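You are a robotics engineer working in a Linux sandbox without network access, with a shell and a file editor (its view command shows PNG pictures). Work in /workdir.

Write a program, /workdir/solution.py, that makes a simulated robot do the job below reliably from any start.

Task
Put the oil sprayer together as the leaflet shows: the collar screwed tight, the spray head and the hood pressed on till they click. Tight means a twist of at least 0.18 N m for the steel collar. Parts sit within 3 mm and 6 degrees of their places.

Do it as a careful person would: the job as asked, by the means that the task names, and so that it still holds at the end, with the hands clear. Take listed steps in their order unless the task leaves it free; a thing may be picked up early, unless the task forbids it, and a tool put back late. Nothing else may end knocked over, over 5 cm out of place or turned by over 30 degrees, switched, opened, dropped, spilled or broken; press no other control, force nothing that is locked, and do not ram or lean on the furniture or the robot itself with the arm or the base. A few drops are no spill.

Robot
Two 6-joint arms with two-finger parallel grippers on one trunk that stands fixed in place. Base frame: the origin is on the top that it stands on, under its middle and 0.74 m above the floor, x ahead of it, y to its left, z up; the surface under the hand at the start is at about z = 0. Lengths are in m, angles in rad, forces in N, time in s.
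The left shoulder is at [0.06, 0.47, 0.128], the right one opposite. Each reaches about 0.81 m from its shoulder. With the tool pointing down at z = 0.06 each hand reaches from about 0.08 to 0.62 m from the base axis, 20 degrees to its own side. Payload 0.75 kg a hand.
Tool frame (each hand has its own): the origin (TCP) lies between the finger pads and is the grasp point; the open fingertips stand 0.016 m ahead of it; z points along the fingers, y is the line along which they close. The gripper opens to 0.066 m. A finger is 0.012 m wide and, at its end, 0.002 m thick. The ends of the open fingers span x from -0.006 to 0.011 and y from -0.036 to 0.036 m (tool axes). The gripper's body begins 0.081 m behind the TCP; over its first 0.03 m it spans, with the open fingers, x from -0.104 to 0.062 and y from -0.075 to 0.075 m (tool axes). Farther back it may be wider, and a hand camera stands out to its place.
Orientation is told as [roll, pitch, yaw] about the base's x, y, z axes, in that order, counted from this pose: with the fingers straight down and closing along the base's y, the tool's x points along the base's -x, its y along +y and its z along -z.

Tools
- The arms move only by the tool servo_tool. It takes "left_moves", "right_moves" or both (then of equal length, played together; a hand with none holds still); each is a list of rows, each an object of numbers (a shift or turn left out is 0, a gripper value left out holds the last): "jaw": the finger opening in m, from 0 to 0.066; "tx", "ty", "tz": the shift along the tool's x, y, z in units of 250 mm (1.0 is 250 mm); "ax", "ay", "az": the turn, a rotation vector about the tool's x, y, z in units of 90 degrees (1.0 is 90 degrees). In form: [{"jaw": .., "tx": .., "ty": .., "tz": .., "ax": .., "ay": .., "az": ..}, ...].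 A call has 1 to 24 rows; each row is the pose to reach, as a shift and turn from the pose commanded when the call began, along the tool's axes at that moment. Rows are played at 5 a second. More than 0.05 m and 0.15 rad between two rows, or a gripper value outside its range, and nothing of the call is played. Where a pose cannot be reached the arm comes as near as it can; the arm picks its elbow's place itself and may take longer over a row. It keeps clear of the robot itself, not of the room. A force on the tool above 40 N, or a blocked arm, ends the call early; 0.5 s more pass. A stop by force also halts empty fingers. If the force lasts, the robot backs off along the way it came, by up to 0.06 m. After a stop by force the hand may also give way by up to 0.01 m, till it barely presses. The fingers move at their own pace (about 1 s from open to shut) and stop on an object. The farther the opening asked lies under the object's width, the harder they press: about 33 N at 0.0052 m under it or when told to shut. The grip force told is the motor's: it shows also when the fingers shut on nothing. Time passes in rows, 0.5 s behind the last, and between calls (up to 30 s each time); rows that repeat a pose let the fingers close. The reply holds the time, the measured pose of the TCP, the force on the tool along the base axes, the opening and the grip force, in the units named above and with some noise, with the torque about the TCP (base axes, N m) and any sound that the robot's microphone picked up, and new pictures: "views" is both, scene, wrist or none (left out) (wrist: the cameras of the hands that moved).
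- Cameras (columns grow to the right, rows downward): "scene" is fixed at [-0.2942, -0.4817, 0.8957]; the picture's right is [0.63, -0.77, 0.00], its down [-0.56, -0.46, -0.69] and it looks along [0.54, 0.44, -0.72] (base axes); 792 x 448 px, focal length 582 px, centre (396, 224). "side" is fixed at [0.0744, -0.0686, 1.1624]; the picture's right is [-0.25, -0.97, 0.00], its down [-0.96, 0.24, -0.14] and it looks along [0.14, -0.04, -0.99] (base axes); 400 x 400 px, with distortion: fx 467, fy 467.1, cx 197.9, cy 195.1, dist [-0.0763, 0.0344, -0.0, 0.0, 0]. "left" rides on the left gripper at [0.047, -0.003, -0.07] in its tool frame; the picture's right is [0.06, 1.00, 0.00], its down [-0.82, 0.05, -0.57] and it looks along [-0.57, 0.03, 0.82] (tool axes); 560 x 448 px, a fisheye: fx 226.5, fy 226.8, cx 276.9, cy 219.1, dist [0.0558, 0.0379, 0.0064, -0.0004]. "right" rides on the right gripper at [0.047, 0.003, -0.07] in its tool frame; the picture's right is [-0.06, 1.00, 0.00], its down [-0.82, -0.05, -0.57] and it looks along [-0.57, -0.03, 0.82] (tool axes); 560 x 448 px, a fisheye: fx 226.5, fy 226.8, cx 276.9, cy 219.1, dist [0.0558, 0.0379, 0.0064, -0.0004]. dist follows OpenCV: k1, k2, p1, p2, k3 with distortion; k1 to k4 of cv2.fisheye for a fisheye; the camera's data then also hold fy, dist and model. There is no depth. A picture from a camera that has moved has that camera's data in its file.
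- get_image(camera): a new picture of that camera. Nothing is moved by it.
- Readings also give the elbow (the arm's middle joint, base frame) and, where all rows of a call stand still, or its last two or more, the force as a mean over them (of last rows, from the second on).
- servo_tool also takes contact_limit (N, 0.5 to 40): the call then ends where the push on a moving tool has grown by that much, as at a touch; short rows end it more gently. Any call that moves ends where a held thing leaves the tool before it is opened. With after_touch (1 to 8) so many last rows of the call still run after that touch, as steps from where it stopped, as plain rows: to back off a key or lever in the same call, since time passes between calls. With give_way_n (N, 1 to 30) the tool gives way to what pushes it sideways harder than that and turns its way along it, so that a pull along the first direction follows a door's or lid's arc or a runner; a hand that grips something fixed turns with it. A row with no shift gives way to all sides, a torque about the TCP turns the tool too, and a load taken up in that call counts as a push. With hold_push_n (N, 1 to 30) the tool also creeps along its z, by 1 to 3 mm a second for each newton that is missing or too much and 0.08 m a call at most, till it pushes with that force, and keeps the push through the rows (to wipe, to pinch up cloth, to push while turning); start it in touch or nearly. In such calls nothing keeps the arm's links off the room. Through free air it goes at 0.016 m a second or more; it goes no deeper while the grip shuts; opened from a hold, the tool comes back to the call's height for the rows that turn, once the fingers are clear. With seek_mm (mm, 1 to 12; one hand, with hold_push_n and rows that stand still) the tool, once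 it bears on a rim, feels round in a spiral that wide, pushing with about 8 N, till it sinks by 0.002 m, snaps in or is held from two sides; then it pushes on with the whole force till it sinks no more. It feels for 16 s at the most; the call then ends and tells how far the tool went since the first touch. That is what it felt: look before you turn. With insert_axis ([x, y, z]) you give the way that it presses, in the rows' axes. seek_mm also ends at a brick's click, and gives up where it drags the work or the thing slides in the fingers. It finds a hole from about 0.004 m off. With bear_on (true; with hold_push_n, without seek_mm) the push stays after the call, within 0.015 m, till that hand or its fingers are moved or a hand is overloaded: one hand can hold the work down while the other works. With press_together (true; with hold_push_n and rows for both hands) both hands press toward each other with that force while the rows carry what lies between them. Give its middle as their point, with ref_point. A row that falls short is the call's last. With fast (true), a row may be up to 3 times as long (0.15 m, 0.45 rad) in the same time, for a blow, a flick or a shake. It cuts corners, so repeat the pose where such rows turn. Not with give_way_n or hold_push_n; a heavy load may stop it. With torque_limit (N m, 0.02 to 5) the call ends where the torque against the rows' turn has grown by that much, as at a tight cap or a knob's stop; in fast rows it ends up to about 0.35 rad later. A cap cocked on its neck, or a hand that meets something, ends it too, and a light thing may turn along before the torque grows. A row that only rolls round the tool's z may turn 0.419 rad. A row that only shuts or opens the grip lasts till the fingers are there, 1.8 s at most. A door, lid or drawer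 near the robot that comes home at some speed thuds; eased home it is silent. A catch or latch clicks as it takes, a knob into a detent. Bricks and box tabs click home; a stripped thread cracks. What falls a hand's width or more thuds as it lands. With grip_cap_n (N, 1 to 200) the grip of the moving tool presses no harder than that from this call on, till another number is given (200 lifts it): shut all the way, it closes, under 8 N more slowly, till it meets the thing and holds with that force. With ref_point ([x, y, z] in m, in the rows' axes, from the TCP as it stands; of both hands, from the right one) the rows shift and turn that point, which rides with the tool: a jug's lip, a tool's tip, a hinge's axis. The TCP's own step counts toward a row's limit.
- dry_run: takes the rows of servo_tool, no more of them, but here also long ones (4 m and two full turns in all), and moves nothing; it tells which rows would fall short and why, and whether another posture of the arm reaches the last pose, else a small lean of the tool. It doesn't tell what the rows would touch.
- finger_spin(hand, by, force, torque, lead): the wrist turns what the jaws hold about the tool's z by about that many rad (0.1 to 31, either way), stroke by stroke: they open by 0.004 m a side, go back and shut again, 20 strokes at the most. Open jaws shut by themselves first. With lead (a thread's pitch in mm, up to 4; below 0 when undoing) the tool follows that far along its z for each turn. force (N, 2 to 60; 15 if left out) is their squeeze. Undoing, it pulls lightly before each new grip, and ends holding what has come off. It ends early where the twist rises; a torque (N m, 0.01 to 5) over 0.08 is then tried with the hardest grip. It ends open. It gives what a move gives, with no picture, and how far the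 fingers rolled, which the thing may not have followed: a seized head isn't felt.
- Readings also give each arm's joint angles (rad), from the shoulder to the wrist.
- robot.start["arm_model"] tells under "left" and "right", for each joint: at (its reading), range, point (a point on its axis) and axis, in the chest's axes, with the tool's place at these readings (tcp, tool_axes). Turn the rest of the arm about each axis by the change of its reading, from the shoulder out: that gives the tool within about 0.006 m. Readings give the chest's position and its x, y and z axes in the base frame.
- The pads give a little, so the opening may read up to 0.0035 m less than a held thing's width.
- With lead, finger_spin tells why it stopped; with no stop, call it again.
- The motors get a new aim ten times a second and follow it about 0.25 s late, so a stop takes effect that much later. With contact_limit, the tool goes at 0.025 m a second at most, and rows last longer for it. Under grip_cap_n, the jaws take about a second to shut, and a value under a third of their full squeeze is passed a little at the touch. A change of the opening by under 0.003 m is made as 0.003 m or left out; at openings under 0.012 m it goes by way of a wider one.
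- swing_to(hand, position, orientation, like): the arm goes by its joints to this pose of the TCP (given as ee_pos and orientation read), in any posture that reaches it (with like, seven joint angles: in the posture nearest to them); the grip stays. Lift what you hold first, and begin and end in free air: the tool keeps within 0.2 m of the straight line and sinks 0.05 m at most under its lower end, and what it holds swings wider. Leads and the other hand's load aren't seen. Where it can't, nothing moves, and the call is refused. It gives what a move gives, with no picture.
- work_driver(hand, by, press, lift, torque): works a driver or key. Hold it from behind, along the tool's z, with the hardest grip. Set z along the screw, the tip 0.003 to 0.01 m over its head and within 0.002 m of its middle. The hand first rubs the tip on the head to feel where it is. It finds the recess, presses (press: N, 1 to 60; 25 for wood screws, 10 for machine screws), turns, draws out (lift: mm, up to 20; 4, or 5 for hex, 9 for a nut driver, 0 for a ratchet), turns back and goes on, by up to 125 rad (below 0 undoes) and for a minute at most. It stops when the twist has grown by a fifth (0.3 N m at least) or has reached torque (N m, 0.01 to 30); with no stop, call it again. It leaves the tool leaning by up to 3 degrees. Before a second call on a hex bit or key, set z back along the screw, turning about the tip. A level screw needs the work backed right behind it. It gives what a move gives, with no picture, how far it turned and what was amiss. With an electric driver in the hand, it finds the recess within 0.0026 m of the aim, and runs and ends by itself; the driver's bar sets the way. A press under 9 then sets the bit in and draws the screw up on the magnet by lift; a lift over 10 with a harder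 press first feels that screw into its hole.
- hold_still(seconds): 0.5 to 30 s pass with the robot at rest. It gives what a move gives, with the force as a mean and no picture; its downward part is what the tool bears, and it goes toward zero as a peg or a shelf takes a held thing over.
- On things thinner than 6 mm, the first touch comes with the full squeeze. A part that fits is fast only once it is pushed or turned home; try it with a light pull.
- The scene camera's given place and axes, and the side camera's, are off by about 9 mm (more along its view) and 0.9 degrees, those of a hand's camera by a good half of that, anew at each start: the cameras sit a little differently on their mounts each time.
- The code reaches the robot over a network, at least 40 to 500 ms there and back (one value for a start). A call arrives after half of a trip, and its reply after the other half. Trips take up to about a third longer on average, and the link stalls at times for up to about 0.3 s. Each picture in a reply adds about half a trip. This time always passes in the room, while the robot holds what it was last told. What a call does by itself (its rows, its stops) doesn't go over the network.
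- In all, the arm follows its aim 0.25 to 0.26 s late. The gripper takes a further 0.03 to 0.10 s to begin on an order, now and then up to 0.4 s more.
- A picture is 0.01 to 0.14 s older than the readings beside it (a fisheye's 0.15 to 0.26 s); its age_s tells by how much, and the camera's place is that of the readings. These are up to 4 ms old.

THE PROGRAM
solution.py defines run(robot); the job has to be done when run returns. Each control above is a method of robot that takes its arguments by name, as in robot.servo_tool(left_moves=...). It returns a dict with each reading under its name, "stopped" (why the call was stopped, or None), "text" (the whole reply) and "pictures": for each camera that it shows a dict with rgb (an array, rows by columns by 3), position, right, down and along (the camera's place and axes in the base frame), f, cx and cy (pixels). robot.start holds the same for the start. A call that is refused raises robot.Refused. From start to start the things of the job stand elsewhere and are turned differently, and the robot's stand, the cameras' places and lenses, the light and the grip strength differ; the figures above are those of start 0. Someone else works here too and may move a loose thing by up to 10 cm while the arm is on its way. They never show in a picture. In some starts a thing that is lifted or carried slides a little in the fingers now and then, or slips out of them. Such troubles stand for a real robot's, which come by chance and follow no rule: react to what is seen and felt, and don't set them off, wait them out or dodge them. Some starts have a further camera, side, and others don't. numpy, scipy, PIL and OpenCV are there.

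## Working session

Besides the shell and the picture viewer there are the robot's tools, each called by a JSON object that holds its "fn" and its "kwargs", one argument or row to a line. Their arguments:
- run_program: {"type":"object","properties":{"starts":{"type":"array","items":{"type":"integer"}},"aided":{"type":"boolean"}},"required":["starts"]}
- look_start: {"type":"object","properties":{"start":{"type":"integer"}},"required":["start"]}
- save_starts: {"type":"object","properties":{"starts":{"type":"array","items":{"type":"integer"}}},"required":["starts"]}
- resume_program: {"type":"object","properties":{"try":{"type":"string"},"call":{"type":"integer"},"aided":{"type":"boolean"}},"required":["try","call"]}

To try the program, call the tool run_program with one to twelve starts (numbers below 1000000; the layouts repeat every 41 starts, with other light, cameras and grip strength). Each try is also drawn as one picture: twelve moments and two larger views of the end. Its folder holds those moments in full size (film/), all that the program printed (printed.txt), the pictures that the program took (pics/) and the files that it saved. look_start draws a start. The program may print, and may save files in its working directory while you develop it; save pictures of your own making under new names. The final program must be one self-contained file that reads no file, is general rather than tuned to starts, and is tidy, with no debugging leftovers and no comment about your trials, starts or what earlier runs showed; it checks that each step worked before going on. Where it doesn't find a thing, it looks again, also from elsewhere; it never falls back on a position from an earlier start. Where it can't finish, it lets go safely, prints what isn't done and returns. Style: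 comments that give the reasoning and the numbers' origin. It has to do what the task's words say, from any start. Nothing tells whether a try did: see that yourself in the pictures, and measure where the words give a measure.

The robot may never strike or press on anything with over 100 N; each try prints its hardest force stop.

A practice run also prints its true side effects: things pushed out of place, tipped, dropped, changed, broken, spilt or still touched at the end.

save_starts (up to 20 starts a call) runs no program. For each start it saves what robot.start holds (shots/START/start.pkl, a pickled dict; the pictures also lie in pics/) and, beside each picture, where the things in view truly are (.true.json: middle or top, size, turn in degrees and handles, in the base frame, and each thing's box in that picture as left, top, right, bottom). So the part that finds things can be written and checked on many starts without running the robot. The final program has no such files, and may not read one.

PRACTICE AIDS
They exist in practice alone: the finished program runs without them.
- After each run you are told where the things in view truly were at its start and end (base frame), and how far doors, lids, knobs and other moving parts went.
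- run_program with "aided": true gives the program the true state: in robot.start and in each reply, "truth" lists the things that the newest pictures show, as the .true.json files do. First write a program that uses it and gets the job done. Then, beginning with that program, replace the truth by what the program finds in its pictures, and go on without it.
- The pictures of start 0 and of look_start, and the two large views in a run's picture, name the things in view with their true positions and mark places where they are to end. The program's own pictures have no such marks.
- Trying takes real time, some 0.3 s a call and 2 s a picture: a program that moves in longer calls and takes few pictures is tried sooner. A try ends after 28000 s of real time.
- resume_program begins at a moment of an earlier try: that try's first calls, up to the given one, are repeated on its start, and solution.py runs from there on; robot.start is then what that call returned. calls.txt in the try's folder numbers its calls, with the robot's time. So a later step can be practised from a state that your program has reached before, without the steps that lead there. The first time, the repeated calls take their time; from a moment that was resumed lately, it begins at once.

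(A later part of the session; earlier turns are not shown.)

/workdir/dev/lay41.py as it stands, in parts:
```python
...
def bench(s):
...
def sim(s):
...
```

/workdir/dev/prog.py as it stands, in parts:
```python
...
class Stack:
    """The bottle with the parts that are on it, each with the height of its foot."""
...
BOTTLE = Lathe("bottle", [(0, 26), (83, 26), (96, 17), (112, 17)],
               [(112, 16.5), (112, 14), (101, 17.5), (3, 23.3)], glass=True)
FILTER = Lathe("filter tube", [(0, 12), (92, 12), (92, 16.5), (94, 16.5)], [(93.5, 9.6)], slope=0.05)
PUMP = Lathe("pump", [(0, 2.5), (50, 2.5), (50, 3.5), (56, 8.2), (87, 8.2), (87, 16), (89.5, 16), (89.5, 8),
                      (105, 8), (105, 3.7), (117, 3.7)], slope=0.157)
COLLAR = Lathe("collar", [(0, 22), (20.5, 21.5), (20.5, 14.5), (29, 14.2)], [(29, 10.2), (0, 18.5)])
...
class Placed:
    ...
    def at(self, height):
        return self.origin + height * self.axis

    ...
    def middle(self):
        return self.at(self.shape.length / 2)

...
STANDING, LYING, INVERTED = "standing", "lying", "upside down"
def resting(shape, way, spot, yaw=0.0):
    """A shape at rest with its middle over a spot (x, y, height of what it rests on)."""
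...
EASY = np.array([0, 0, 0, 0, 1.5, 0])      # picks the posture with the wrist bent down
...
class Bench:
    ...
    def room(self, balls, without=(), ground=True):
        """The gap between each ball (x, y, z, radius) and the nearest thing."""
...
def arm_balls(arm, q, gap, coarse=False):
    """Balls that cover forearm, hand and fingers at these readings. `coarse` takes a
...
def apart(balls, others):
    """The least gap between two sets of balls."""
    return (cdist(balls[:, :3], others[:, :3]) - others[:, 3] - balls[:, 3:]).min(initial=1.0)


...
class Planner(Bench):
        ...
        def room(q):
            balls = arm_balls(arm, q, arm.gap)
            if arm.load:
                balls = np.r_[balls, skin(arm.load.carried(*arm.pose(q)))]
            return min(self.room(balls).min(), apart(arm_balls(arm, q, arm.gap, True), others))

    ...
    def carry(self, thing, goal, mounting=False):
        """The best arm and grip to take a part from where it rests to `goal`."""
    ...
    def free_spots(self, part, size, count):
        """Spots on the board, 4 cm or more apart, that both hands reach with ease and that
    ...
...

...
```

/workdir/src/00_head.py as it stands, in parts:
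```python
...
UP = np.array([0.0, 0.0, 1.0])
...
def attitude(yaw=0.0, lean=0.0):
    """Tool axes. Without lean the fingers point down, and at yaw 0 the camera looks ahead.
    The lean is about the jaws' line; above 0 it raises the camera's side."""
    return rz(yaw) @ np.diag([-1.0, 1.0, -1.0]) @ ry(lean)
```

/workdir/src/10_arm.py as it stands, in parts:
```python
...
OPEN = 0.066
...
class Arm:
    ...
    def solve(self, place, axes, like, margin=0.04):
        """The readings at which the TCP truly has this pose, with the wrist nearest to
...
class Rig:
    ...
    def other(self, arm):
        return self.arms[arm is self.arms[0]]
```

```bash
        low, high = (self.room(np.c_[spots + up * UP, 0 * spots[:, 0]], [part], ground=False) - size for up in (0.015, 0.09))
        far = np.max([norm((spots - arm.shoulder)[:, :2]) for arm in self.rig.arms], 0)
        cost = (0.03 / np.maximum(low, 1e-4) + 0.05 / np.maximum(high, 1e-4) + 30 * np.maximum(0.2 - spots[:, 0], 0)
                + (50 if part is BOTTLE else 5) * np.maximum(far - 0.51, 0))
        cost[self.things[BOARD].distance(spots - UP) > -size - 0.01] = np.inf
        for _ in range(count):
            spot = spots[cost.argmin()]
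            cost[norm(spots - spot) < 0.04] = np.inf
            yield spot

    def over_bottle(self, arm, height):
        """The stance in which a hand grips from straight above what is at this height on the bottle."""
        place = self.things[BOTTLE].origin + (height + PAD[2]) * UP
        return self.stance(arm, [(place, attitude(yaw)) for yaw in np.arange(0, 2 * np.pi, 0.2)], OPEN, without=[BOTTLE])

    def screwing(self):
        """The best stances for the hand that turns the collar and for the one that holds the
        bottle. That one lies nearly level, its camera just over the board and its box just
        under the other hand."""
        foot, choices = self.things[BOTTLE].origin, []
        poses = [(foot + height * UP - 0.004 * attitude(yaw, lean)[:, 2], attitude(yaw, lean))
                 for yaw in np.arange(0, 2 * np.pi, 0.2) for lean, height in ((-1.3, 0.056), (-1.4, 0.066), (-1.48, 0.073))]
        for arm in self.rig.arms:
            turning = self.over_bottle(arm, REST[COLLAR] + COLLAR_GRIP)
            if turning.cost < np.inf:
                low = arm.solve(turning.place - (REST[COLLAR] - HOME[COLLAR]) * UP, turning.axes, turning.above)
                swept = np.concatenate([arm_balls(arm, low + roll * np.eye(6)[5], 0.056, True)
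                                        for roll in np.linspace(-STROKE / 2, STROKE / 2, 7)])
                room = self.room(swept, [BOTTLE]).min()
                # Both hands' balls have 5 mm to spare; one such margin is enough here.
                hold = self.stance(self.rig.other(arm), poses, OPEN, 0.0, 0.06, [BOTTLE], swept - [0, 0, 0, 0.005])
                choices.append(Screwing(turning.cost + hold.cost + (0.02 / room if room > 0 else np.inf), arm, turning, hold))
        return cheapest(choices + [Screwing(np.inf, None, None, None)])

    def outlook(self, foot, steps):
        """What these steps of the job would cost with the bottle standing there."""
        real, self.things = self.things, dict(self.things)
        seats, cost = dict(real[BOTTLE].shape.seats), 0.0
        for part in steps:
            self.things[BOTTLE] = Placed(Stack(seats), foot, np.eye(3))
            if part in self.things:
                cost += min(self.mounting(self.things[part]).cost, 8)      # 8: about what a detour costs
                del self.things[part]
            if part is COLLAR:
                cost += self.screwing().cost
            seats[part] = HOME[part]
        self.things = real
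        return cost

    def lookouts(self, arm, point, others=NO_BALLS):
        """Two postures in which a hand's camera is level with a point and sees it from
        directions well apart, the nearer one first. `others`: balls to keep clear of."""
        found = []
        for yaw, lean, far in product(np.arange(0, 2 * np.pi, 0.2), (-0.9, -1.2, -1.5), (0.135, 0.165)):
            axes = attitude(yaw, lean)
            place = point - far * rz(yaw)[:, 0] + 0.01 * UP - axes @ arm.mount[0]
            stance = self.stance(arm, [(place, axes)], OPEN, 0, others=others)
            if stance.cost < np.inf:
                found.append((stance.cost + 30 * far, yaw, stance.above))
        if not found:
            raise Trouble("there is no place to watch from")
        first, second = min(product(found, repeat=2),
                            key=lambda two: two[0][0] + two[1][0] + 1.5 / (np.sin(two[0][1] - two[1][1]) ** 2 + 0.05))
        say('lookouts',round(first[1],1),round(second[1],1),'cost %.1f %.1f'%(first[0],second[0])) #dev
        return sorted((first[2], second[2]), key=lambda q: norm(q - arm.q))
'''
open(p,'w').write(t)
E
cat > src/70_hands.py <<'E'


# ---------------------------------------------------------------- handling

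# The least quality of a close look's fit that counts as seeing the part.
SEEN = {BOTTLE: 0.0, FILTER: 0.0, PUMP: 0.0, COLLAR: 0.0, HEAD: 0.0, HOOD: 0.0}


class Hands(Planner):
    """The moves that the job is made of."""

    def travel(self, arm, goal):
        path = self.route(arm, goal)
        if path is None:
            raise Trouble(f"there is no free way for the {arm.name} arm")
        arm.follow(path)

    def park(self, arm):
        if np.abs(arm.q - parked(arm)).max() > 0.1:
            self.travel(arm, parked(arm))

    def withdraw(self, arm):
        """Goes straight back to where the hand came from."""
        if arm.way_out:
            arm.line(*arm.way_out, 0.012)
            arm.way_out = None

    def release(self, arm, opening):
        arm.jaws(opening)
        arm.load = None
        self.withdraw(arm)

    def come_down(self, arm, stance, part, height, offset):
        """Comes down on a part, looking again on the way, until the point `offset` of the
        tool is on the part's axis at this height."""
        self.travel(arm, stance.above)
        thing, axes, views = self.things[part], stance.axes, []
        for rise, doubt in ((0.015, 0.004), (0.0, 0.0015)):
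            views.append(arm.look())
            seen = self.refit(thing, views, doubt)
            note('down',part,seen,thing) #dev
            if seen.quality < SEEN[part] or way_of(seen) != way_of(thing):
                raise Trouble(f"the {part.name} is not where it was")
            if way_of(thing) == LYING:
                axes = turn(cross(thing.axis, seen.axis)) @ axes
            thing = self.things[part] = seen
            place = thing.at(height) - axes @ offset
            arm.way_out = place + HOVER * UP, axes
            arm.line(place + rise * UP, axes, 0.012)
        arm.settle(place, axes)

    def take(self, carry):
        """Picks a part up."""
        arm, grip, part = carry.arm, carry.grip, carry.held.shape.part
        self.park(self.rig.other(arm))
        arm.jaws(grip.opening)
        self.come_down(arm, carry.take, part, grip.height, PAD)
        arm.jaws(0.0)
        st(arm,'gripped') #dev
        if not arm.holds(grip.width):
            raise Trouble(f"the {part.name} is not between the fingers")
        arm.load = carry.held
        self.carried = carry._replace(take=Stance(0, *arm.pose(), arm.solve(*arm.way_out, arm.q, 0)))
        del self.things[part]
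        self.withdraw(arm)

    def still_holds(self, arm):
        if not arm.holds(self.carried.grip.width):
            raise Trouble(f"the {arm.load.shape.name} has slipped")

    def set_down(self, arm, stance):
        """Sets down what the hand holds; a millimetre too deep, so that it surely stands."""
        self.travel(arm, stance.above)
        self.still_holds(arm)
        arm.way_out = stance.place + HOVER * UP, stance.axes
        arm.line(stance.place + 0.01 * UP, stance.axes, 0.012)
        arm.line(stance.place - 0.001 * UP, stance.axes, 0.004)
        thing = arm.load.carried(stance.place, stance.axes)
        self.release(arm, self.carried.grip.opening)
        # A round part may have turned in the fingers, so its spin is set anew.
        way, spot = way_of(thing), np.r_[thing.middle[:2], self.floor(thing.middle)]
        self.things[thing.shape.part] = resting(thing.shape, way, spot, np.arctan2(thing.axis[1], thing.axis[0]) * (way == LYING))

    def move(self, carry):
        """Takes a part to another place on the board."""
        part = carry.held.shape.part
        say('move',part.name,'cost %.1f'%carry.cost,carry.arm.name,carry.grip.height,carry.held.axis,'to',carry.put.place) #dev
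        self.take(carry)
        self.set_down(carry.arm, carry.put)
        seen = self.refit(self.things[part], [carry.arm.look()])
        note('set',part,seen,self.things[part]) #dev
        if seen.quality < SEEN[part]:
            raise Trouble(f"the {part.name} did not stay where it was set down")
        self.things[part] = seen.moved((self.things[part].middle - seen.middle) * UP)

    def watch(self, arm, views, doubt):
        """Finds the bottle, and the part that an arm holds over it, in the other hand's
        views from the side. One view tells nothing about the distance."""
        bottle, (place, axes) = self.things[BOTTLE], arm.pose()
        fingers, held = Placed(Fingers(arm.gap), place, axes), arm.load.carried(place, axes)
        across = cross(unit((bottle.origin - views[0].centre) * [1, 1, 0]), UP)
        level = [doubt * across, doubt * cross(across, UP)][:len(views)]
        seen = fit(bottle, views, freedom(level + [doubt / 2 * UP]), bottle.at(bottle.shape.length), [fingers])
        # A part can slide down between the pads, and swing about the line between them.
        part = fit(held, views, freedom(level + [doubt * UP], [3 * doubt * axes[:, 0], 12 * doubt * axes[:, 1]]),
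                   place + axes @ PAD, [fingers, seen])
        note('watch%d'%len(views),BOTTLE,seen,bottle,views,[fingers]); note('watch%d'%len(views),held.shape,part,held,views,[fingers,seen]) #dev
        self.things[BOTTLE], arm.load = seen, part.gripped(place, axes)
        return norm((part.origin - seen.origin)[:2])

    def aimed(self, arm, height):
        """The pose in which the held part is upright on the bottle's axis, its foot at this height."""
        axes = arm.pose()[1]
        axes = turn(cross(axes @ arm.load.axis, UP)) @ axes
        return self.things[BOTTLE].origin + height * UP - axes @ arm.load.origin, axes

    def bring(self, carry):
        """Holds a part just over its entry, lined up with the help of the other hand's camera."""
        arm, part, watcher = carry.arm, carry.held.shape, self.rig.other(carry.arm)
        self.travel(arm, carry.put.above)
        low = arm.solve(carry.put.place, carry.put.axes, arm.q)
        others = np.concatenate([arm_balls(arm, q, OPEN, True) for q in (arm.q, (arm.q + low) / 2, low)])
        lookouts = self.lookouts(watcher, self.things[BOTTLE].at(ENTRY[part]), others)
        for _ in range(3):
            views = []
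            for q in sorted(lookouts, key=lambda q: norm(q - watcher.q)):
                self.travel(watcher, q)
                views.append(watcher.look())
            self.still_holds(arm)
            self.watch(arm, views, 0.003)
            arm.way_out = self.aimed(arm, ENTRY[part] + 0.012)
            arm.line(*self.aimed(arm, ENTRY[part] + 0.005), 0.004)
            arm.settle(*self.aimed(arm, ENTRY[part] + 0.004), arm.load.origin)
            off = self.watch(arm, [watcher.look()], 0.001)
            say('off %.1f'%(off*1000)) #dev
            if off < 0.002:
                return
        raise Trouble(f"the {part.name} could not be lined up")

    def lower(self, arm, height):
        """Lowers the held part, slowly where it enters. The arm is soft, so a part that
        catches shows by staying high, after a push of a few newtons."""
        part = arm.load.shape
        for stop, step in ((max(ENTRY[part] - 0.008, height), 0.003), (min(height + 0.01, ENTRY[part] - 0.008), 0.006), (height, 0.003)):
            if self.foot(arm) > stop + 0.002 >= height:
                arm.line(*self.aimed(arm, max(stop, height)), step)
                say('lower',stop,self.things[BOTTLE].local(arm.load.carried(*arm.pose()).origin)*1000,arm.force) #dev
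                if self.foot(arm) > stop + 0.005:
                    raise Trouble(f"the {part.name} catches on something")

    def foot(self, arm):
        """The height of the held part's foot over the bottle's."""
        return self.things[BOTTLE].local(arm.load.carried(*arm.pose()).origin)[2]
E
rm src/70_job.py; cat > src/80_job.py <<'E'


# ---------------------------------------------------------------- the job

# The least merit at which a search counts as having found a part.
FOUND = {HOOD: 0.15, HEAD: 0.2, FILTER: 0.12, BOTTLE: 0.0, PUMP: 0.09, COLLAR: 0.06}
PITCH, THREAD = 0.003, 4 * np.pi      # the collar sinks 6 mm in two turns
# The wrist reads about a quarter more than it gives, and 0.04 N m of friction on top. So
# this reading is some 0.3 N m at the collar: well over 0.18, and half of what the pads can give.
TIGHT = 0.45
TRIES = 10


class Job(Hands):
    def __init__(self, rig):
        super().__init__(rig)
        self.seats = {}          # the parts on the bottle, with the heights of their feet
        self.todo = PARTS[1:]    # in the leaflet's order
        self.turned = 0.0        # how far the collar has been screwed on
        self.carried = None      # the latest Carry, with the stance in which the part was taken
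        self.views = []

    # -- looking round

    def survey(self, number):
        """Looks over the table with both hands and finds what is on it. Each further survey
        is taken from other places, and from higher, as the sprayer has grown."""
        shift = np.array([0.02 * np.cos(2.4 * number), 0.04 * np.sin(2.4 * number), 0.03]) * (number > 0)
        views = []
        for arm in self.rig.arms:
            arm.follow(arm.joint_path(parked(arm)), OPEN)
        for arm in self.rig.arms:
            for q in survey_angles(arm, shift):
                arm.follow(arm.joint_path(q))
                views.append(arm.look())
            arm.follow(arm.joint_path(parked(arm)))
        if BLOCK not in self.things:
            self.views += views
            self.find_furniture(self.views, calibrate(self.rig.arms, self.views))
        self.things = {shape: self.things[shape] for shape in (BOARD, BLOCK)}
        chart = Chart(views)
        # The plainest parts come first, so that they are not taken for the others.
        for part in FOUND:
            if part not in self.seats:
                thing, merit = self.search(Stack(self.seats) if part is BOTTLE else part, chart)
                say('search',part.name,'merit %.3f'%merit,thing and (way_of(thing),thing.middle,round(float(thing.quality),2))) #dev
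                if merit > FOUND[part]:
                    self.things[part] = thing
        # The part that is next may have fallen into its place; confirm() will look.
        for part in (BOTTLE, *self.todo[1:]):
            if part not in self.things:
                raise Trouble(f"the {part.name} was not found")

    def set_seat(self, part, height):
        self.seats[part] = height
        foot = self.things[BOTTLE].origin
        self.things[BOTTLE] = resting(Stack(self.seats), STANDING, np.r_[foot[:2], self.floor(foot)])

    def confirm(self, part, watcher=None):
        """Looks from the side whether a part is on the bottle, and notes how high it sits."""
        bottle = self.things[BOTTLE]
        if watcher is None:
            watcher, other = sorted(self.rig.arms, key=lambda arm: norm(arm.shoulder - bottle.origin))
            self.park(other)
            self.travel(watcher, self.lookouts(watcher, bottle.at(ENTRY[part]))[0])
        view, height = watcher.look(), self.seats.pop(part, REST[part])
        across = cross(unit((bottle.origin - view.centre) * [1, 1, 0]), UP)
        guess = Placed(part, bottle.at(height), np.eye(3))
        seen = fit(guess, [view], freedom([0.0015 * across, 0.002 * UP]), guess.middle, [Placed(Stack(self.seats), bottle.origin, bottle.axes)])
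        note('confirm',part,seen,guess,[view],[Placed(Stack(self.seats), bottle.origin, bottle.axes)]) #dev
        self.set_seat(part, height)

    # -- the steps

    def place_bottle(self):
        """Moves the bottle to where both hands can work on it, unless it is well placed."""
        bottle = self.things[BOTTLE]
        reach = max(norm((bottle.origin - arm.shoulder)[:2]) for arm in self.rig.arms)
        choices = [(self.outlook(bottle.origin, self.todo), None)] if way_of(bottle) == STANDING and reach < 0.55 else []
        for spot in self.free_spots(BOTTLE, BOTTLE.radius, 4):
            carry = self.carry(bottle, resting(bottle.shape, STANDING, spot))
            choices.append((self.outlook(spot, self.todo) + carry.cost + 3 * bool(self.seats), carry))
        say('bottle',[(round(c,1),k and k.put and k.put.place[:2]) for c,k in choices]) #dev
        cost, carry = cheapest(choices)
        if cost == np.inf:
            raise Trouble("there is no place to work on the bottle")
        if carry:
            self.move(carry)

    def mount(self, part):
        """Takes a part from the table and puts it on the bottle."""
        carry = self.mounting(self.things[part])
        for _ in range(3):
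            cost, first = self.detour(part) if carry.cost > 6 else (np.inf, None)
            if cost < carry.cost:
                self.move(first)
                carry = self.mounting(self.things[part])
        if carry.cost == np.inf:
            raise Trouble(f"the {part.name} cannot be taken where it is")
        arm = carry.arm
        say('mount',part.name,'cost %.1f'%carry.cost,arm.name,carry.grip.height,carry.held.axis) #dev
        self.take(carry)
        self.bring(carry)
        self.lower(arm, REST[part] + carry.grip.drop)
        self.seats[part] = HOME[part] if part in (HEAD, HOOD) and self.snap_on(arm) else REST[part]
        self.release(arm, min(carry.grip.opening + 0.004, OPEN))
        self.confirm(part, self.rig.other(arm))

    def snap_on(self, arm):
        """Presses the held cap home, harder each time up to the 30 N that a push fit may
        need; the way that it has yet to go adds up to 8 N. Tells whether it clicked."""
        goal = arm.solve(*self.aimed(arm, HOME[arm.load.shape]), arm.q, 0)
        for force in (12, 19, 26):
            heard = arm.press(goal, force)
            say('press',force,heard,self.things[BOTTLE].local(arm.load.carried(*arm.pose()).origin)*1000,arm.force) #dev
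            if "snap" in heard or "click" in heard:
                return True
            goal = arm.q
        return False

    def press_again(self, part):
        """Grips a cap that sits on the bottle unclicked, and presses it home."""
        grip, height = GRIPS[part][0], self.seats[part] + GRIPS[part][0].height
        _, arm, stance = cheapest([(stance.cost, arm, stance) for arm in self.rig.arms for stance in [self.over_bottle(arm, height)]])
        if stance.cost == np.inf:
            raise Trouble(f"the {part.name} cannot be reached")
        self.park(self.rig.other(arm))
        arm.jaws(grip.opening)
        self.come_down(arm, stance, BOTTLE, height, PAD)
        arm.jaws(0.0)
        arm.load = grip.held(part, 0.0)
        clicked = arm.holds(grip.width) and self.snap_on(arm)
        self.release(arm, grip.opening)
        if not clicked:
            raise Trouble(f"the {part.name} does not click")
        self.set_seat(part, HOME[part])

    def screw(self):
        """Screws the collar tight while the other hand holds the bottle."""
        cost, arm, turning, hold = self.screwing()
        if cost == np.inf:
            raise Trouble("there is no room to hold the bottle")
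        holder = self.rig.other(arm)
        say('screw cost %.1f'%cost,arm.name,hold.place,hold.axes[:,2]) #dev
        self.park(arm)
        for hand in (holder, arm):
            hand.jaws(OPEN)
        self.travel(holder, hold.above)
        holder.way_out = holder.pose()
        holder.line(hold.place, hold.axes, 0.012)
        holder.jaws(0.0)
        st(holder,'holds') #dev
        if not holder.holds(2 * BOTTLE.radius):
            raise Trouble("the bottle is not between the fingers")
        # The collar's axis has to be the wrist's, or it would be swung round.
        self.come_down(arm, turning, BOTTLE, self.seats[COLLAR] + COLLAR_GRIP, PAD * UP)
        tight = self.tighten(arm, arm.q[5])
        self.release(arm, OPEN)
        self.park(arm)
        self.release(holder, OPEN)
        if not tight:
            raise Trouble("the collar does not go tight")
        self.set_seat(COLLAR, HOME[COLLAR])

    def stroke(self, arm, start, by):
        """Takes a new grip at the roll `start` and turns the collar, until the twist rises.
        With 16 N the pads slip at 0.35 N m, which spares the thread when the stop comes late."""
        back = np.linspace(0, start - arm.q[5], 8)[1:]
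        arm.servo([row(jaw=0.056)] * 2 + [row(swing=roll * UP, jaw=0.056) for roll in back])
        arm.jaws(0.0, 16)
        if not arm.holds(2 * COLLAR.radius):
            raise Trouble("the collar is not between the fingers")
        # The first stroke bears down a little, so that the thread takes.
        sink = PITCH * by / (2 * np.pi) + 0.0015 * (self.turned < STROKE / 2)
        start = arm.q[5]
        reply = arm.servo([row(share * sink * UP, share * by * UP) for share in np.linspace(0, 1, 25)[1:]],
                          torque_limit=0.12 if by > 0 else 0.5)
        self.turned += arm.q[5] - start
        say('stroke turned %.2f'%self.turned,'twist',arm.twist,'gap %.1f'%(arm.gap*1000),arm.pose()[0]*1000,bool(reply['stopped'])) #dev
        return bool(reply["stopped"]) or arm.twist > 0.2

    def tighten(self, arm, middle):
        """Turns the collar in strokes about the roll `middle`. Tells whether it is tight."""
        for _ in range(12):
            if not self.stroke(arm, middle - STROKE / 2, STROKE):
                continue
            if self.turned < THREAD / 2:
                say('cocked?') #dev
            # With the full grip, each small step adds about 0.1 N m.
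            for _ in range(8):
                arm.servo([row(swing=0.025 * UP)] * 2, grip_cap_n=200)
                say('twist',arm.twist) #dev
                if arm.twist > TIGHT:
                    return True
        return False

    def assemble(self):
        """Does the steps that are left."""
        self.place_bottle()
        while self.todo:
            dump(self) #dev
            part = self.todo[0]
            if part in self.things:
                self.mount(part)
            else:
                self.confirm(part)
            dump(self) #dev
            if self.seats[part] != HOME[part]:
                self.screw() if part is COLLAR else self.press_again(part)
            self.todo = self.todo[1:]

    def clear_hands(self):
        """Empties both hands and parks them. A part that has entered its place is let go
        there; any other is put back where it was taken."""
        for arm in sorted(self.rig.arms, key=lambda arm: -arm.pose()[0][2]):
            if arm.load and not arm.holds(self.carried.grip.width):
                arm.load = None
            if arm.load and (arm.load.shape not in ENTRY or not arm.way_out or self.foot(arm) > ENTRY[arm.load.shape] - 0.006):
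                self.withdraw(arm)
                self.park(self.rig.other(arm))
                self.set_down(arm, self.carried.take)
            elif arm.way_out:
                self.release(arm, min(arm.gap + 0.014, OPEN))
            self.park(arm)


def run(robot):
    job = Job(Rig(robot))
    for number in range(TRIES):
        try:
            if number:
                job.clear_hands()
            if job.todo:
                job.survey(number)
                dump(job) #dev
                job.assemble()
            job.clear_hands()
            print("The oil sprayer is put together.")
            return
        except Trouble as trouble:
            say('TROUBLE',trouble); dump(job) #dev
            print(f"Trouble: {trouble}.")
    print("Not done:", ", ".join(part.name for part in job.todo))
E
python3 - <<'E'
def sub(p,old,new):
    t=open(p).read(); assert old in t,(p,old); open(p,'w').write(t.replace(old,new))
sub('/workdir/src/20_view.py',"(norm(across) > 0.15)], good.mean()","(norm(across) > 0.15)]")
sub('/workdir/src/50_bench.py',"block.origin)\n        return chart\n","block.origin)\n")
sub('/workdir/dev/off.py',"pts,good=calibrate","pts=calibrate")
sub('/workdir/dev/off.py',"prog.say=print","prog.say=print; prog.note=prog.st=prog.dump=lambda *a,**k:None")
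sub('/workdir/dev/rec.py',"extra=dict(getattr(J,'facts',{}))","extra=dict(seats={p.name:h for p,h in J.seats.items()},todo=[p.name for p in J.todo],turned=J.turned,outs=[a.way_out for a in r.arms])")
sub('/workdir/dev/rec.py',"; J.facts=d['extra']","\n    e=d['extra']; J.seats={SHAPES[n]:h for n,h in e['seats'].items()}; J.todo=[SHAPES[n] for n in e['todo']]; J.turned=e['turned']\n    for a,o in zip(r.arms,e['outs']): a.way_out=o")
open('/workdir/dev/rec.py','a').write('''
NOTES=[]
def note(tag,part,seen,was,views=None,others=()):
    say(tag,part.name,'q %.2f'%seen.quality,np.round((seen.origin-was.origin)*1000,1),'tilt %.1f'%np.degrees(norm(cross(seen.axis,was.axis))))
    NOTES.append((len(REC.log)-1,tag,part.name,_pl(seen),_pl(was),[(o.shape.gap,o.origin,o.axes) if isinstance(o.shape,Fingers) else _pl(o) for o in others],len(views or [])))
    pickle.dump(NOTES,open('notes.pkl','wb'))
def st(arm,tag=''):
    p,R=arm.pose(); say(tag,arm.name,'p',np.round(p*1000,1),'gap',round(arm.gap*1000,1))
''')
open('/workdir/dev/main.py','w').write("run=recorded(run)\n")
open('/workdir/build.py','w').write('''"""python3 build.py [run:call] [tail.py ...]: concatenates src/ (and dev tails) into solution.py; no arguments: the final program"""
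import glob,sys
t=''.join(open(f).read() for f in sorted(glob.glob('/workdir/src/*.py')))
open('/workdir/dev/prog.py','w').write(t)
args=sys.argv[1:]
if args:
    rp=None
    if ':' in args[0]: a,b=args.pop(0).split(':'); rp=(a,int(b))
    t+=f'\\nREPLAY={rp!r}\\n'
else: t=''.join(l for l in t.splitlines(True) if not l.rstrip().endswith('#dev'))
for a in args: t+='\\n'+open(a).read()
open('/workdir/solution.py','w').write(t.rstrip('\\n')+'\\n')
compile(t,'s','exec')
''')
E
python3 - <<'E'
t=open('/workdir/dev/lay41.py').read()
t=t[:t.index("SEAT={")].replace("B=Planner(rig)","B=Job(rig)").replace("for a in rig.arms: a.q=np.array([-a.side*0.35,-0.55,1.95,0,1.74,0])","for a in rig.arms: a.q=parked(a); a.mount=(np.array([0.047,0,-0.07]),np.eye(3))").replace("    return B","    B.things[BOTTLE].shape=Stack({})\n    return B")+'''
def sim(s):
    B=bench(s); t0=time.time(); o=[]
    def move(c):
        th=c.held.carried(c.put.place,c.put.axes); way=way_of(th); B.things[th.shape.part]=resting(th.shape,way,np.r_[th.middle[:2],0.012],np.arctan2(th.axis[1],th.axis[0])*(way==LYING)); o.append('mv %.1f h%d'%(c.cost,c.grip.height*1000))
    B.move=move; prog.say=lambda *a:None
    B.place_bottle(); o.append('%.2f %.2f'%tuple(B.things[BOTTLE].origin[:2]))
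    for part in PARTS[1:]:
        p=B.mounting(B.things[part])
        for _ in range(3):
            cost,first=B.detour(part) if p.cost>6 else (np.inf,None)
            if cost<p.cost: move(first); p=B.mounting(B.things[part])
        o.append('%s %.1f'%(part.name[:2],p.cost)+(' %s h%d a%d'%(p.arm.name[0],p.grip.height*1000,round(np.degrees(np.arctan2(-p.held.axis[0],-p.held.axis[2])))) if p.arm else '')); del B.things[part]
        B.set_seat(part,REST[part])
        if part is COLLAR: o.append('scr %.1f'%B.screwing().cost)
    print(s,*o,round(time.time()-t0),sep='|',flush=True)
if __name__=='__main__':
    for s in range(int(sys.argv[1]),41,2): sim(s)
'''
open('/workdir/dev/lay41.py','w').write(t)
E
python3 build.py dev/rec.py dev/main.py && cd dev && export OMP_NUM_THREADS=1 OPENBLAS_NUM_THREADS=1 && (timeout 560 python3 lay41.py 0 > /tmp/l0.txt 2>&1 & timeout 560 python3 lay41.py 1 > /tmp/l1.txt 2>&1; wait; cat /tmp/l0.txt /tmp/l1.txt | sort -n)
```

```text
                                           ~~~^^^
    B.place_bottle(); o.append('%.2f %.2f'%tuple(B.things[BOTTLE].origin[:2]))
    for s in range(int(sys.argv[1]),41,2): sim(s)
    raise Trouble("there is no place to work on the bottle")
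    ~~~~~~~~~~~~~~^^
  File "/workdir/dev/lay41.py", line 21, in sim
  File "/workdir/dev/lay41.py", line 32, in <module>
  File "/workdir/dev/prog.py", line 1462, in place_bottle
0|mv 0.7 h103|0.18 -0.06|fi 2.0 l h87 a20|pu 3.4 r h99 a80|co 2.7 l h9 a-10|scr 5.9|sp 1.9 r h9 a0|ho 1.1 r h20 a0|18
Traceback (most recent call last):
prog.Trouble: there is no place to work on the bottle
1|mv 0.7 h103|0.24 -0.04|fi 1.8 l h87 a20|pu 4.7 r h99 a80|co 2.0 r h9 a0|scr 5.1|sp 1.8 r h9 a0|ho 1.6 l h20 a10|12
2|0.32 0.00|fi 1.5 r h87 a20|pu 3.3 l h99 a40|co 3.0 r h9 a-20|scr 5.1|sp 2.2 r h9 a10|ho 1.1 r h20 a10|17
3|0.21 0.01|fi 1.6 l h87 a10|pu 8.8 l h99 a80|co 2.3 l h9 a0|scr 4.3|sp 2.0 r h9 a0|ho 0.9 r h20 a10|48
4|mv 0.6 h103|0.20 0.02|fi 1.6 l h87 a0|pu 2.7 r h99 a40|co 2.2 r h9 a0|scr 4.8|sp 1.9 r h9 a0|ho 1.0 r h20 a10|16
5|0.16 -0.06|fi 2.0 l h87 a-20|pu 2.8 l h99 a-50|co 2.8 r h9 a-10|scr 6.9|sp 2.7 l h9 a-10|ho 1.0 r h20 a0|20
6|mv 0.8 h103|0.21 -0.01|fi 1.7 l h87 a10|pu 4.2 r h99 a80|co 2.6 l h9 a-10|scr 4.3|sp 2.0 r h9 a0|ho 0.9 r h20 a0|18
7|mv 0.6 h103|0.29 0.00|fi 1.6 l h87 a10|pu 3.6 l h99 a80|co 3.1 r h9 a-20|scr 4.5|sp 2.4 l h9 a10|ho 1.1 r h20 a10|13
8|mv 0.6 h103|0.21 -0.05|fi 1.7 r h87 a10|pu 3.1 r h99 a-60|co 2.4 r h9 a-10|scr 3.7|sp 2.9 l h9 a-10|ho 1.1 r h20 a0|16
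9|0.17 -0.06|fi 1.4 r h87 a0|pu 3.3 l h99 a-60|co 2.4 r h9 a0|scr 3.9|sp 2.9 r h9 a-10|ho 1.5 r h20 a0|20
10|mv 0.7 h103|0.20 0.00|fi 1.5 r h87 a10|pu 0.8 l h99 a10|co 2.1 l h9 a0|scr 4.6|sp 3.0 r h9 a-20|ho 0.9 r h20 a0|18
11|0.21 0.00|fi 1.6 r h87 a10|pu 3.2 l h99 a-50|co 2.4 l h9 a0|scr 4.6|sp 3.8 l h9 a-30|ho 0.9 r h20 a0|19
12|mv 0.6 h103|0.31 0.00|fi 1.8 l h87 a20|pu 7.9 l h99 a40|co 3.5 r h9 a10|scr 4.9|sp 2.3 r h9 a-10|ho 1.3 l h20 a10|47
13|mv 0.8 h103|0.19 -0.02|fi 1.7 l h87 a10|pu 4.0 l h99 a80|co 1.9 r h9 a0|scr 4.6|sp 2.2 l h9 a0|ho 1.7 r h20 a-10|20
14|mv 0.7 h103|0.20 -0.02|fi 1.7 l h87 a10|pu 3.4 r h99 a50|co 2.6 l h9 a0|scr 4.6|mv 7.5 h9|mv 7.0 h9|sp 2.2 r h9 a0|ho 1.2 r h20 a0|35
15|mv 0.6 h103|0.21 -0.01|fi 1.5 l h87 a10|pu 3.0 l h99 a50|co 2.4 r h9 a-10|scr 4.4|mv 8.0 h9|mv 8.3 h9|sp 2.3 l h9 a0|ho 1.0 r h20 a0|36
16|mv 0.6 h103|0.20 -0.02|fi 1.6 l h87 a10|pu 5.7 l h99 a40|co 2.4 l h9 a-10|scr 4.5|sp 2.0 r h9 a0|ho 1.4 r h20 a0|19
17|mv 0.7 h103|0.16 -0.03|fi 1.5 r h87 a0|pu 3.1 r h99 a-70|co 2.6 l h9 a0|scr 7.9|sp 2.1 r h9 a0|ho 1.1 r h20 a0|18
19|mv 0.6 h103|0.27 -0.04|fi 1.7 l h87 a20|pu 6.3 l h99 a80|co 2.0 r h9 a0|scr 4.6|sp 2.1 r h9 a0|ho 1.7 r h20 a-10|29
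21|mv 0.5 h103|0.26 0.00|fi 1.5 l h87 a10|pu 4.2 r h99 a-60|co 2.1 r h9 a0|scr 4.0|sp 1.9 r h9 a0|ho 0.9 r h20 a10|13
23|mv 0.6 h103|0.21 -0.05|fi 1.7 l h87 a20|pu 4.5 l h99 a80|co 2.0 r h9 a0|scr 3.7|mv 7.5 h9|mv 11.6 h9|sp 2.1 r h9 a0|ho 0.8 r h20 a0|35
25|mv 0.5 h103|0.22 -0.01|fi 1.6 l h87 a10|pu 9.7 l h72 a90|co 2.1 l h9 a0|scr 8.2|sp 2.2 r h9 a0|ho 0.9 r h20 a0|39
27|mv 0.6 h103|0.30 0.00|fi 1.6 r h87 a20|pu 2.4 r h99 a40|co 2.6 r h9 a-10|scr 4.7|sp 2.2 r h9 a10|ho 1.1 r h20 a10|16
29|mv 0.8 h103|0.16 -0.03|fi 1.8 l h87 a10|pu 3.2 r h99 a-60|co 2.3 r h9 a0|scr 7.9|sp 1.8 r h9 a0|ho 1.0 r h20 a0|15
31|mv 0.7 h103|0.17 -0.03|fi 1.7 l h87 a10|pu 5.4 l h99 a80|co 2.1 r h9 a0|scr 5.5|sp 1.9 r h9 a0|ho 1.0 r h20 a0|16
33|mv 0.9 h103|0.31 -0.02|fi 1.8 l h87 a20|pu 2.7 r h99 a50|co 3.4 l h9 a-20|scr 4.5|sp 3.2 l h9 a-20|ho 1.3 r h20 a10|20
35|mv 0.5 h103|0.20 -0.02|fi 1.7 l h87 a10|pu 5.5 l h99 a60|co 1.9 r h9 a0|scr 4.6|sp 2.0 r h9 a0|ho 1.2 r h20 a0|15
37|mv 0.6 h103|0.20 0.06|fi 1.4 l h87 a0|pu 3.8 l h99 a80|co 2.0 l h9 a0|scr 3.7|sp 2.1 l h9 a0|ho 1.3 r h20 a20|16
39|mv 0.5 h103|0.20 0.02|fi 1.5 l h87 a0|pu 3.0 l h99 a50|co 2.5 r h9 a0|scr 4.8|sp 2.0 r h9 a0|ho 1.4 r h20 a10|16
```

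```bash
cd /workdir/dev && cat > b8.py <<'E'
from lay41 import *
for s in map(int,sys.argv[1:]):
    B=bench(s); print({p.name:np.round(t.middle[:2],3).tolist() for p,t in B.things.items()},B.leaflet)
    for spot in B.free_spots(BOTTLE,BOTTLE.radius,6):
        c=B.carry(B.things[BOTTLE],resting(Stack({}),STANDING,spot))
        old=dict(B.things); B.things[BOTTLE]=resting(Stack({}),STANDING,spot)
        for p in (FILTER,PUMP,COLLAR): del B.things[p]
        print(spot,c.cost,B.screwing().cost,[round(B.over_bottle(a,0.118).cost,1) for a in B.rig.arms]); B.things=old
E
python3 b8.py 18; for s in 20 22 24 26 28; do python3 -c "
from lay41 import *
sim($s)" 2>&1 | tail -1; done > /tmp/l0.txt & for s in 30 32 34 36 38 40; do python3 -c "
from lay41 import *
sim($s)" 2>&1 | tail -1; done; wait; cat /tmp/l0.txt
```

```text
{'board': [0.308, -0.1], 'drying block': [0.308, 0.07], 'bottle': [0.268, -0.1], 'filter tube': [0.365, -0.006], 'pump': [0.384, -0.148], 'collar': [0.373, -0.219], 'spray head': [0.217, -0.041], 'hood': [0.358, -0.287]} (np.float64(0.46599999999999997), 0.0)
[0.21  0.02  0.012] 0.6593069652587961 inf [np.float64(0.3), np.float64(0.5)]
[0.21  0.06  0.012] 0.7635617201055473 inf [np.float64(0.3), inf]
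[ 0.28  -0.06   0.012] 0.6305547192716277 inf [inf, np.float64(0.3)]
[0.21  0.1   0.012] 0.9219076399499344 inf [np.float64(0.3), inf]
[ 0.21  -0.1    0.012] 0.5544325603082293 inf [inf, np.float64(0.2)]
[ 0.25  -0.09   0.012] 0.5783651625879541 inf [inf, np.float64(0.3)]
30|mv 0.6 h103|0.28 -0.01|fi 1.5 r h87 a10|pu 10.6 l h99 a-50|co 2.5 l h9 a-10|scr 7.9|sp 2.3 l h9 a-10|ho 0.9 r h20 a10|24
32|mv 0.6 h103|0.20 -0.02|fi 1.7 l h87 a10|pu 3.9 l h99 a80|co 2.3 r h9 a0|scr 4.5|sp 2.2 r h9 a0|ho 1.0 r h20 a0|15
34|mv 0.8 h103|0.16 -0.03|fi 1.6 r h87 a0|pu 3.5 l h99 a60|co 2.0 r h9 a0|scr 7.9|sp 2.7 l h9 a-10|ho 0.9 r h20 a0|14
36|mv 0.8 h103|0.30 0.00|fi 1.7 l h87 a20|pu 6.0 r h99 a-60|co 3.0 r h9 a-10|scr 4.8|sp 3.0 l h9 a-10|ho 1.0 r h20 a10|19
38|mv 0.6 h103|0.20 0.01|fi 1.6 r h87 a10|pu 4.1 l h99 a-80|co 2.7 l h9 a-10|scr 4.6|sp 2.4 r h9 a0|ho 1.0 r h20 a10|19
40|mv 0.6 h103|0.20 -0.02|fi 1.4 r h87 a0|pu 5.5 l h99 a-20|co 2.2 l h9 a0|scr 4.4|sp 2.5 l h9 a0|ho 0.9 r h20 a0|15
20|mv 0.5 h103|0.22 0.01|fi 1.6 l h87 a10|pu inf|co 2.1 l h9 a0|scr 3.9|sp 2.2 r h9 a0|ho 1.1 l h20 a0|24
22|mv 0.5 h103|0.20 -0.02|fi 1.7 l h87 a10|mv 3.6 h72|pu 2.3 r h99 a40|co 2.2 r h9 a0|scr 4.6|sp 2.3 l h9 a0|ho 1.2 r h20 a10|26
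24|mv 0.7 h103|0.21 -0.01|fi 1.4 r h87 a10|pu 3.4 l h99 a60|co 2.0 r h9 a0|scr 4.4|sp 2.0 r h9 a0|ho 0.9 r h20 a0|15
26|mv 0.6 h103|0.25 -0.05|fi 1.7 l h87 a20|pu 5.6 r h72 a90|co 2.1 r h9 a0|scr 7.5|sp 3.0 r h9 a0|ho 0.9 r h20 a0|12
28|mv 0.6 h103|0.20 -0.01|fi 1.6 l h87 a10|pu 5.0 r h99 a80|co 2.0 r h9 a0|scr 4.4|mv 7.3 h9|mv 7.8 h9|sp 2.2 r h9 a0|ho 1.2 r h20 a0|39
```

```bash
cd /workdir/dev && cat > b9.py <<'E'
from lay41 import *
J=bench(18); foot=np.array([0.21,0.02,0.012]); J.things[BOTTLE]=resting(Stack({}),STANDING,foot); rig=J.rig
for p in (FILTER,PUMP,COLLAR): del J.things[p]
for arm in rig.arms:
    w=rig.other(arm); s=J.over_bottle(arm,0.118); low=arm.solve(s[1]-0.006*UP,s[2],s[3]); print(arm.name,low)
    others=np.concatenate([arm_balls(arm,low+[0,0,0,0,0,r],0.056,True) for r in np.linspace(-1.2,1.2,7)]); print(J.room(others,[BOTTLE]).min()); others[:,3]-=0.005
    for lean,z in ((-1.3, 0.056), (-1.4, 0.066), (-1.48, 0.073)):
        o=[]
        for yaw in np.arange(-0.8,1.21,0.2)*w.side-w.side*1.2:
            R=attitude(yaw,lean); p=foot+z*UP-0.004*R[:,2]; q=w.solve(p,R,EASY,0.1); top=w.solve(p-0.06*R[:,2],R,EASY,0.1)
            if q is None or top is None: o.append('      -       '); continue
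            b=arm_balls(w,q,OPEN); o.append('%4.0f%4.0f%4.0f|'%(1000*min(J.room(b,[BOTTLE],False).min(),J.room(arm_balls(w,top,OPEN),[BOTTLE],False).min()),1000*(b[:,2]-b[:,3]-0.012).min(),1000*apart(arm_balls(w,q,OPEN,True),others)))
        print(lean,*o)
for s in (20,25,30,3,12):
    B=bench(s); print(s,{p.name[:4]:np.round(t.middle[:2],3).tolist() for p,t in B.things.items()},B.leaflet[0],B.things[PUMP].origin,B.things[PUMP].at(0.117))
E
python3 b9.py; ls ../shots/20/pics
```

```text
left [-1.249   0.4231  1.2935  0.      1.425   0.0341]
0.06533068046324805
-1.3    1  12  -9|    7  12  -7|    9  12 -11|   14  12 -12|   22  12 -11|   22  12 -12|    1  12 -11|  -20  12 -12|  -41  12 -11|  -80  12 -12|  -82  12 -11|
-1.4    6  12  -4|    7  12  -5|    7  12  -4|   12  12  -5|   21  12  -4|   27  12  -5|    1  12  -4|  -21  12  -5|  -42  12  -1|  -81  12  -1|  -83  12   0|
-1.48    9  12   0|    4  12  -1|    4  12   0|    9  12  -1|   19  12   0|   30  12  -1|    0  12   0|  -22  12  -1|  -42  12   3|  -82  12   8|  -84  12   8|
right [1.2737 0.5733 1.045  0.     1.5234 0.0737]
0.07326372402229789
-1.3   -2  12  -7|    1  12  -9|    8  12 -12|   19  12 -11|   31  12 -12|   34  12 -11|   28  12 -12|   -0  12 -11|  -20  12 -12|  -43  12 -11|  -82  12 -12|
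-1.4   -5  12  -5|    6  12  -4|   10  12  -5|   19  12  -4|   32  12  -5|   37  12  -4|   29  12  -5|   -1  12  -4|  -22  12  -1|  -44  12  -0|  -83  12  -1|
-1.48   -6  12  -1|    9  12   0|   12  12  -1|       -          32  12  -1|       -          29  12  -1|   -1  12   0|  -23  12   6|  -44  12   8|  -84  12   8|
20 {'boar': [0.308, 0.05], 'dryi': [0.308, 0.22], 'bott': [0.261, -0.009], 'filt': [0.308, 0.175], 'pump': [0.344, 0.295], 'coll': [0.407, 0.074], 'spra': [0.18, -0.093], 'hood': [0.339, 0.071]} 0.46599999999999997 [0.348  0.3526 0.0145] [0.34   0.2374 0.0328]
25 {'boar': [0.258, 0.0], 'dryi': [0.258, 0.17], 'bott': [0.215, -0.097], 'filt': [0.335, 0.203], 'pump': [0.326, 0.156], 'coll': [0.35, 0.072], 'spra': [0.131, -0.089], 'hood': [0.326, -0.201]} 0.41600000000000004 [0.3575 0.2045 0.0145] [0.2945 0.1075 0.0328]
30 {'boar': [0.343, -0.029], 'dryi': [0.343, 0.141], 'bott': [0.313, -0.228], 'filt': [0.403, -0.038], 'pump': [0.339, 0.046], 'coll': [0.445, 0.094], 'spra': [0.227, 0.095], 'hood': [0.361, -0.151]} 0.501 [0.2813 0.048  0.0145] [0.3967 0.044  0.0328]
3 {'boar': [0.246, 0.053], 'dryi': [0.246, 0.223], 'bott': [0.213, 0.005], 'filt': [0.317, 0.032], 'pump': [0.303, 0.241], 'coll': [0.365, 0.123], 'spra': [0.174, -0.137], 'hood': [0.262, -0.172]} 0.404 [0.303  0.2988 0.0145] [0.303  0.1832 0.0328]
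12 {'boar': [0.242, 0.065], 'dryi': [0.242, 0.235], 'bott': [0.22, -0.157], 'filt': [0.3, 0.246], 'pump': [0.263, 0.145], 'coll': [0.366, -0.074], 'spra': [0.188, 0.025], 'hood': [0.331, 0.11]} 0.4 [0.3188 0.16   0.0145] [0.2072 0.13   0.0328]
000_left.json
000_left.png
000_left.true.json
000_right.json
000_right.png
000_right.true.json
000_scene.json
000_scene.png
000_scene.true.json
000_side.json
000_side.png
000_side.true.json
```

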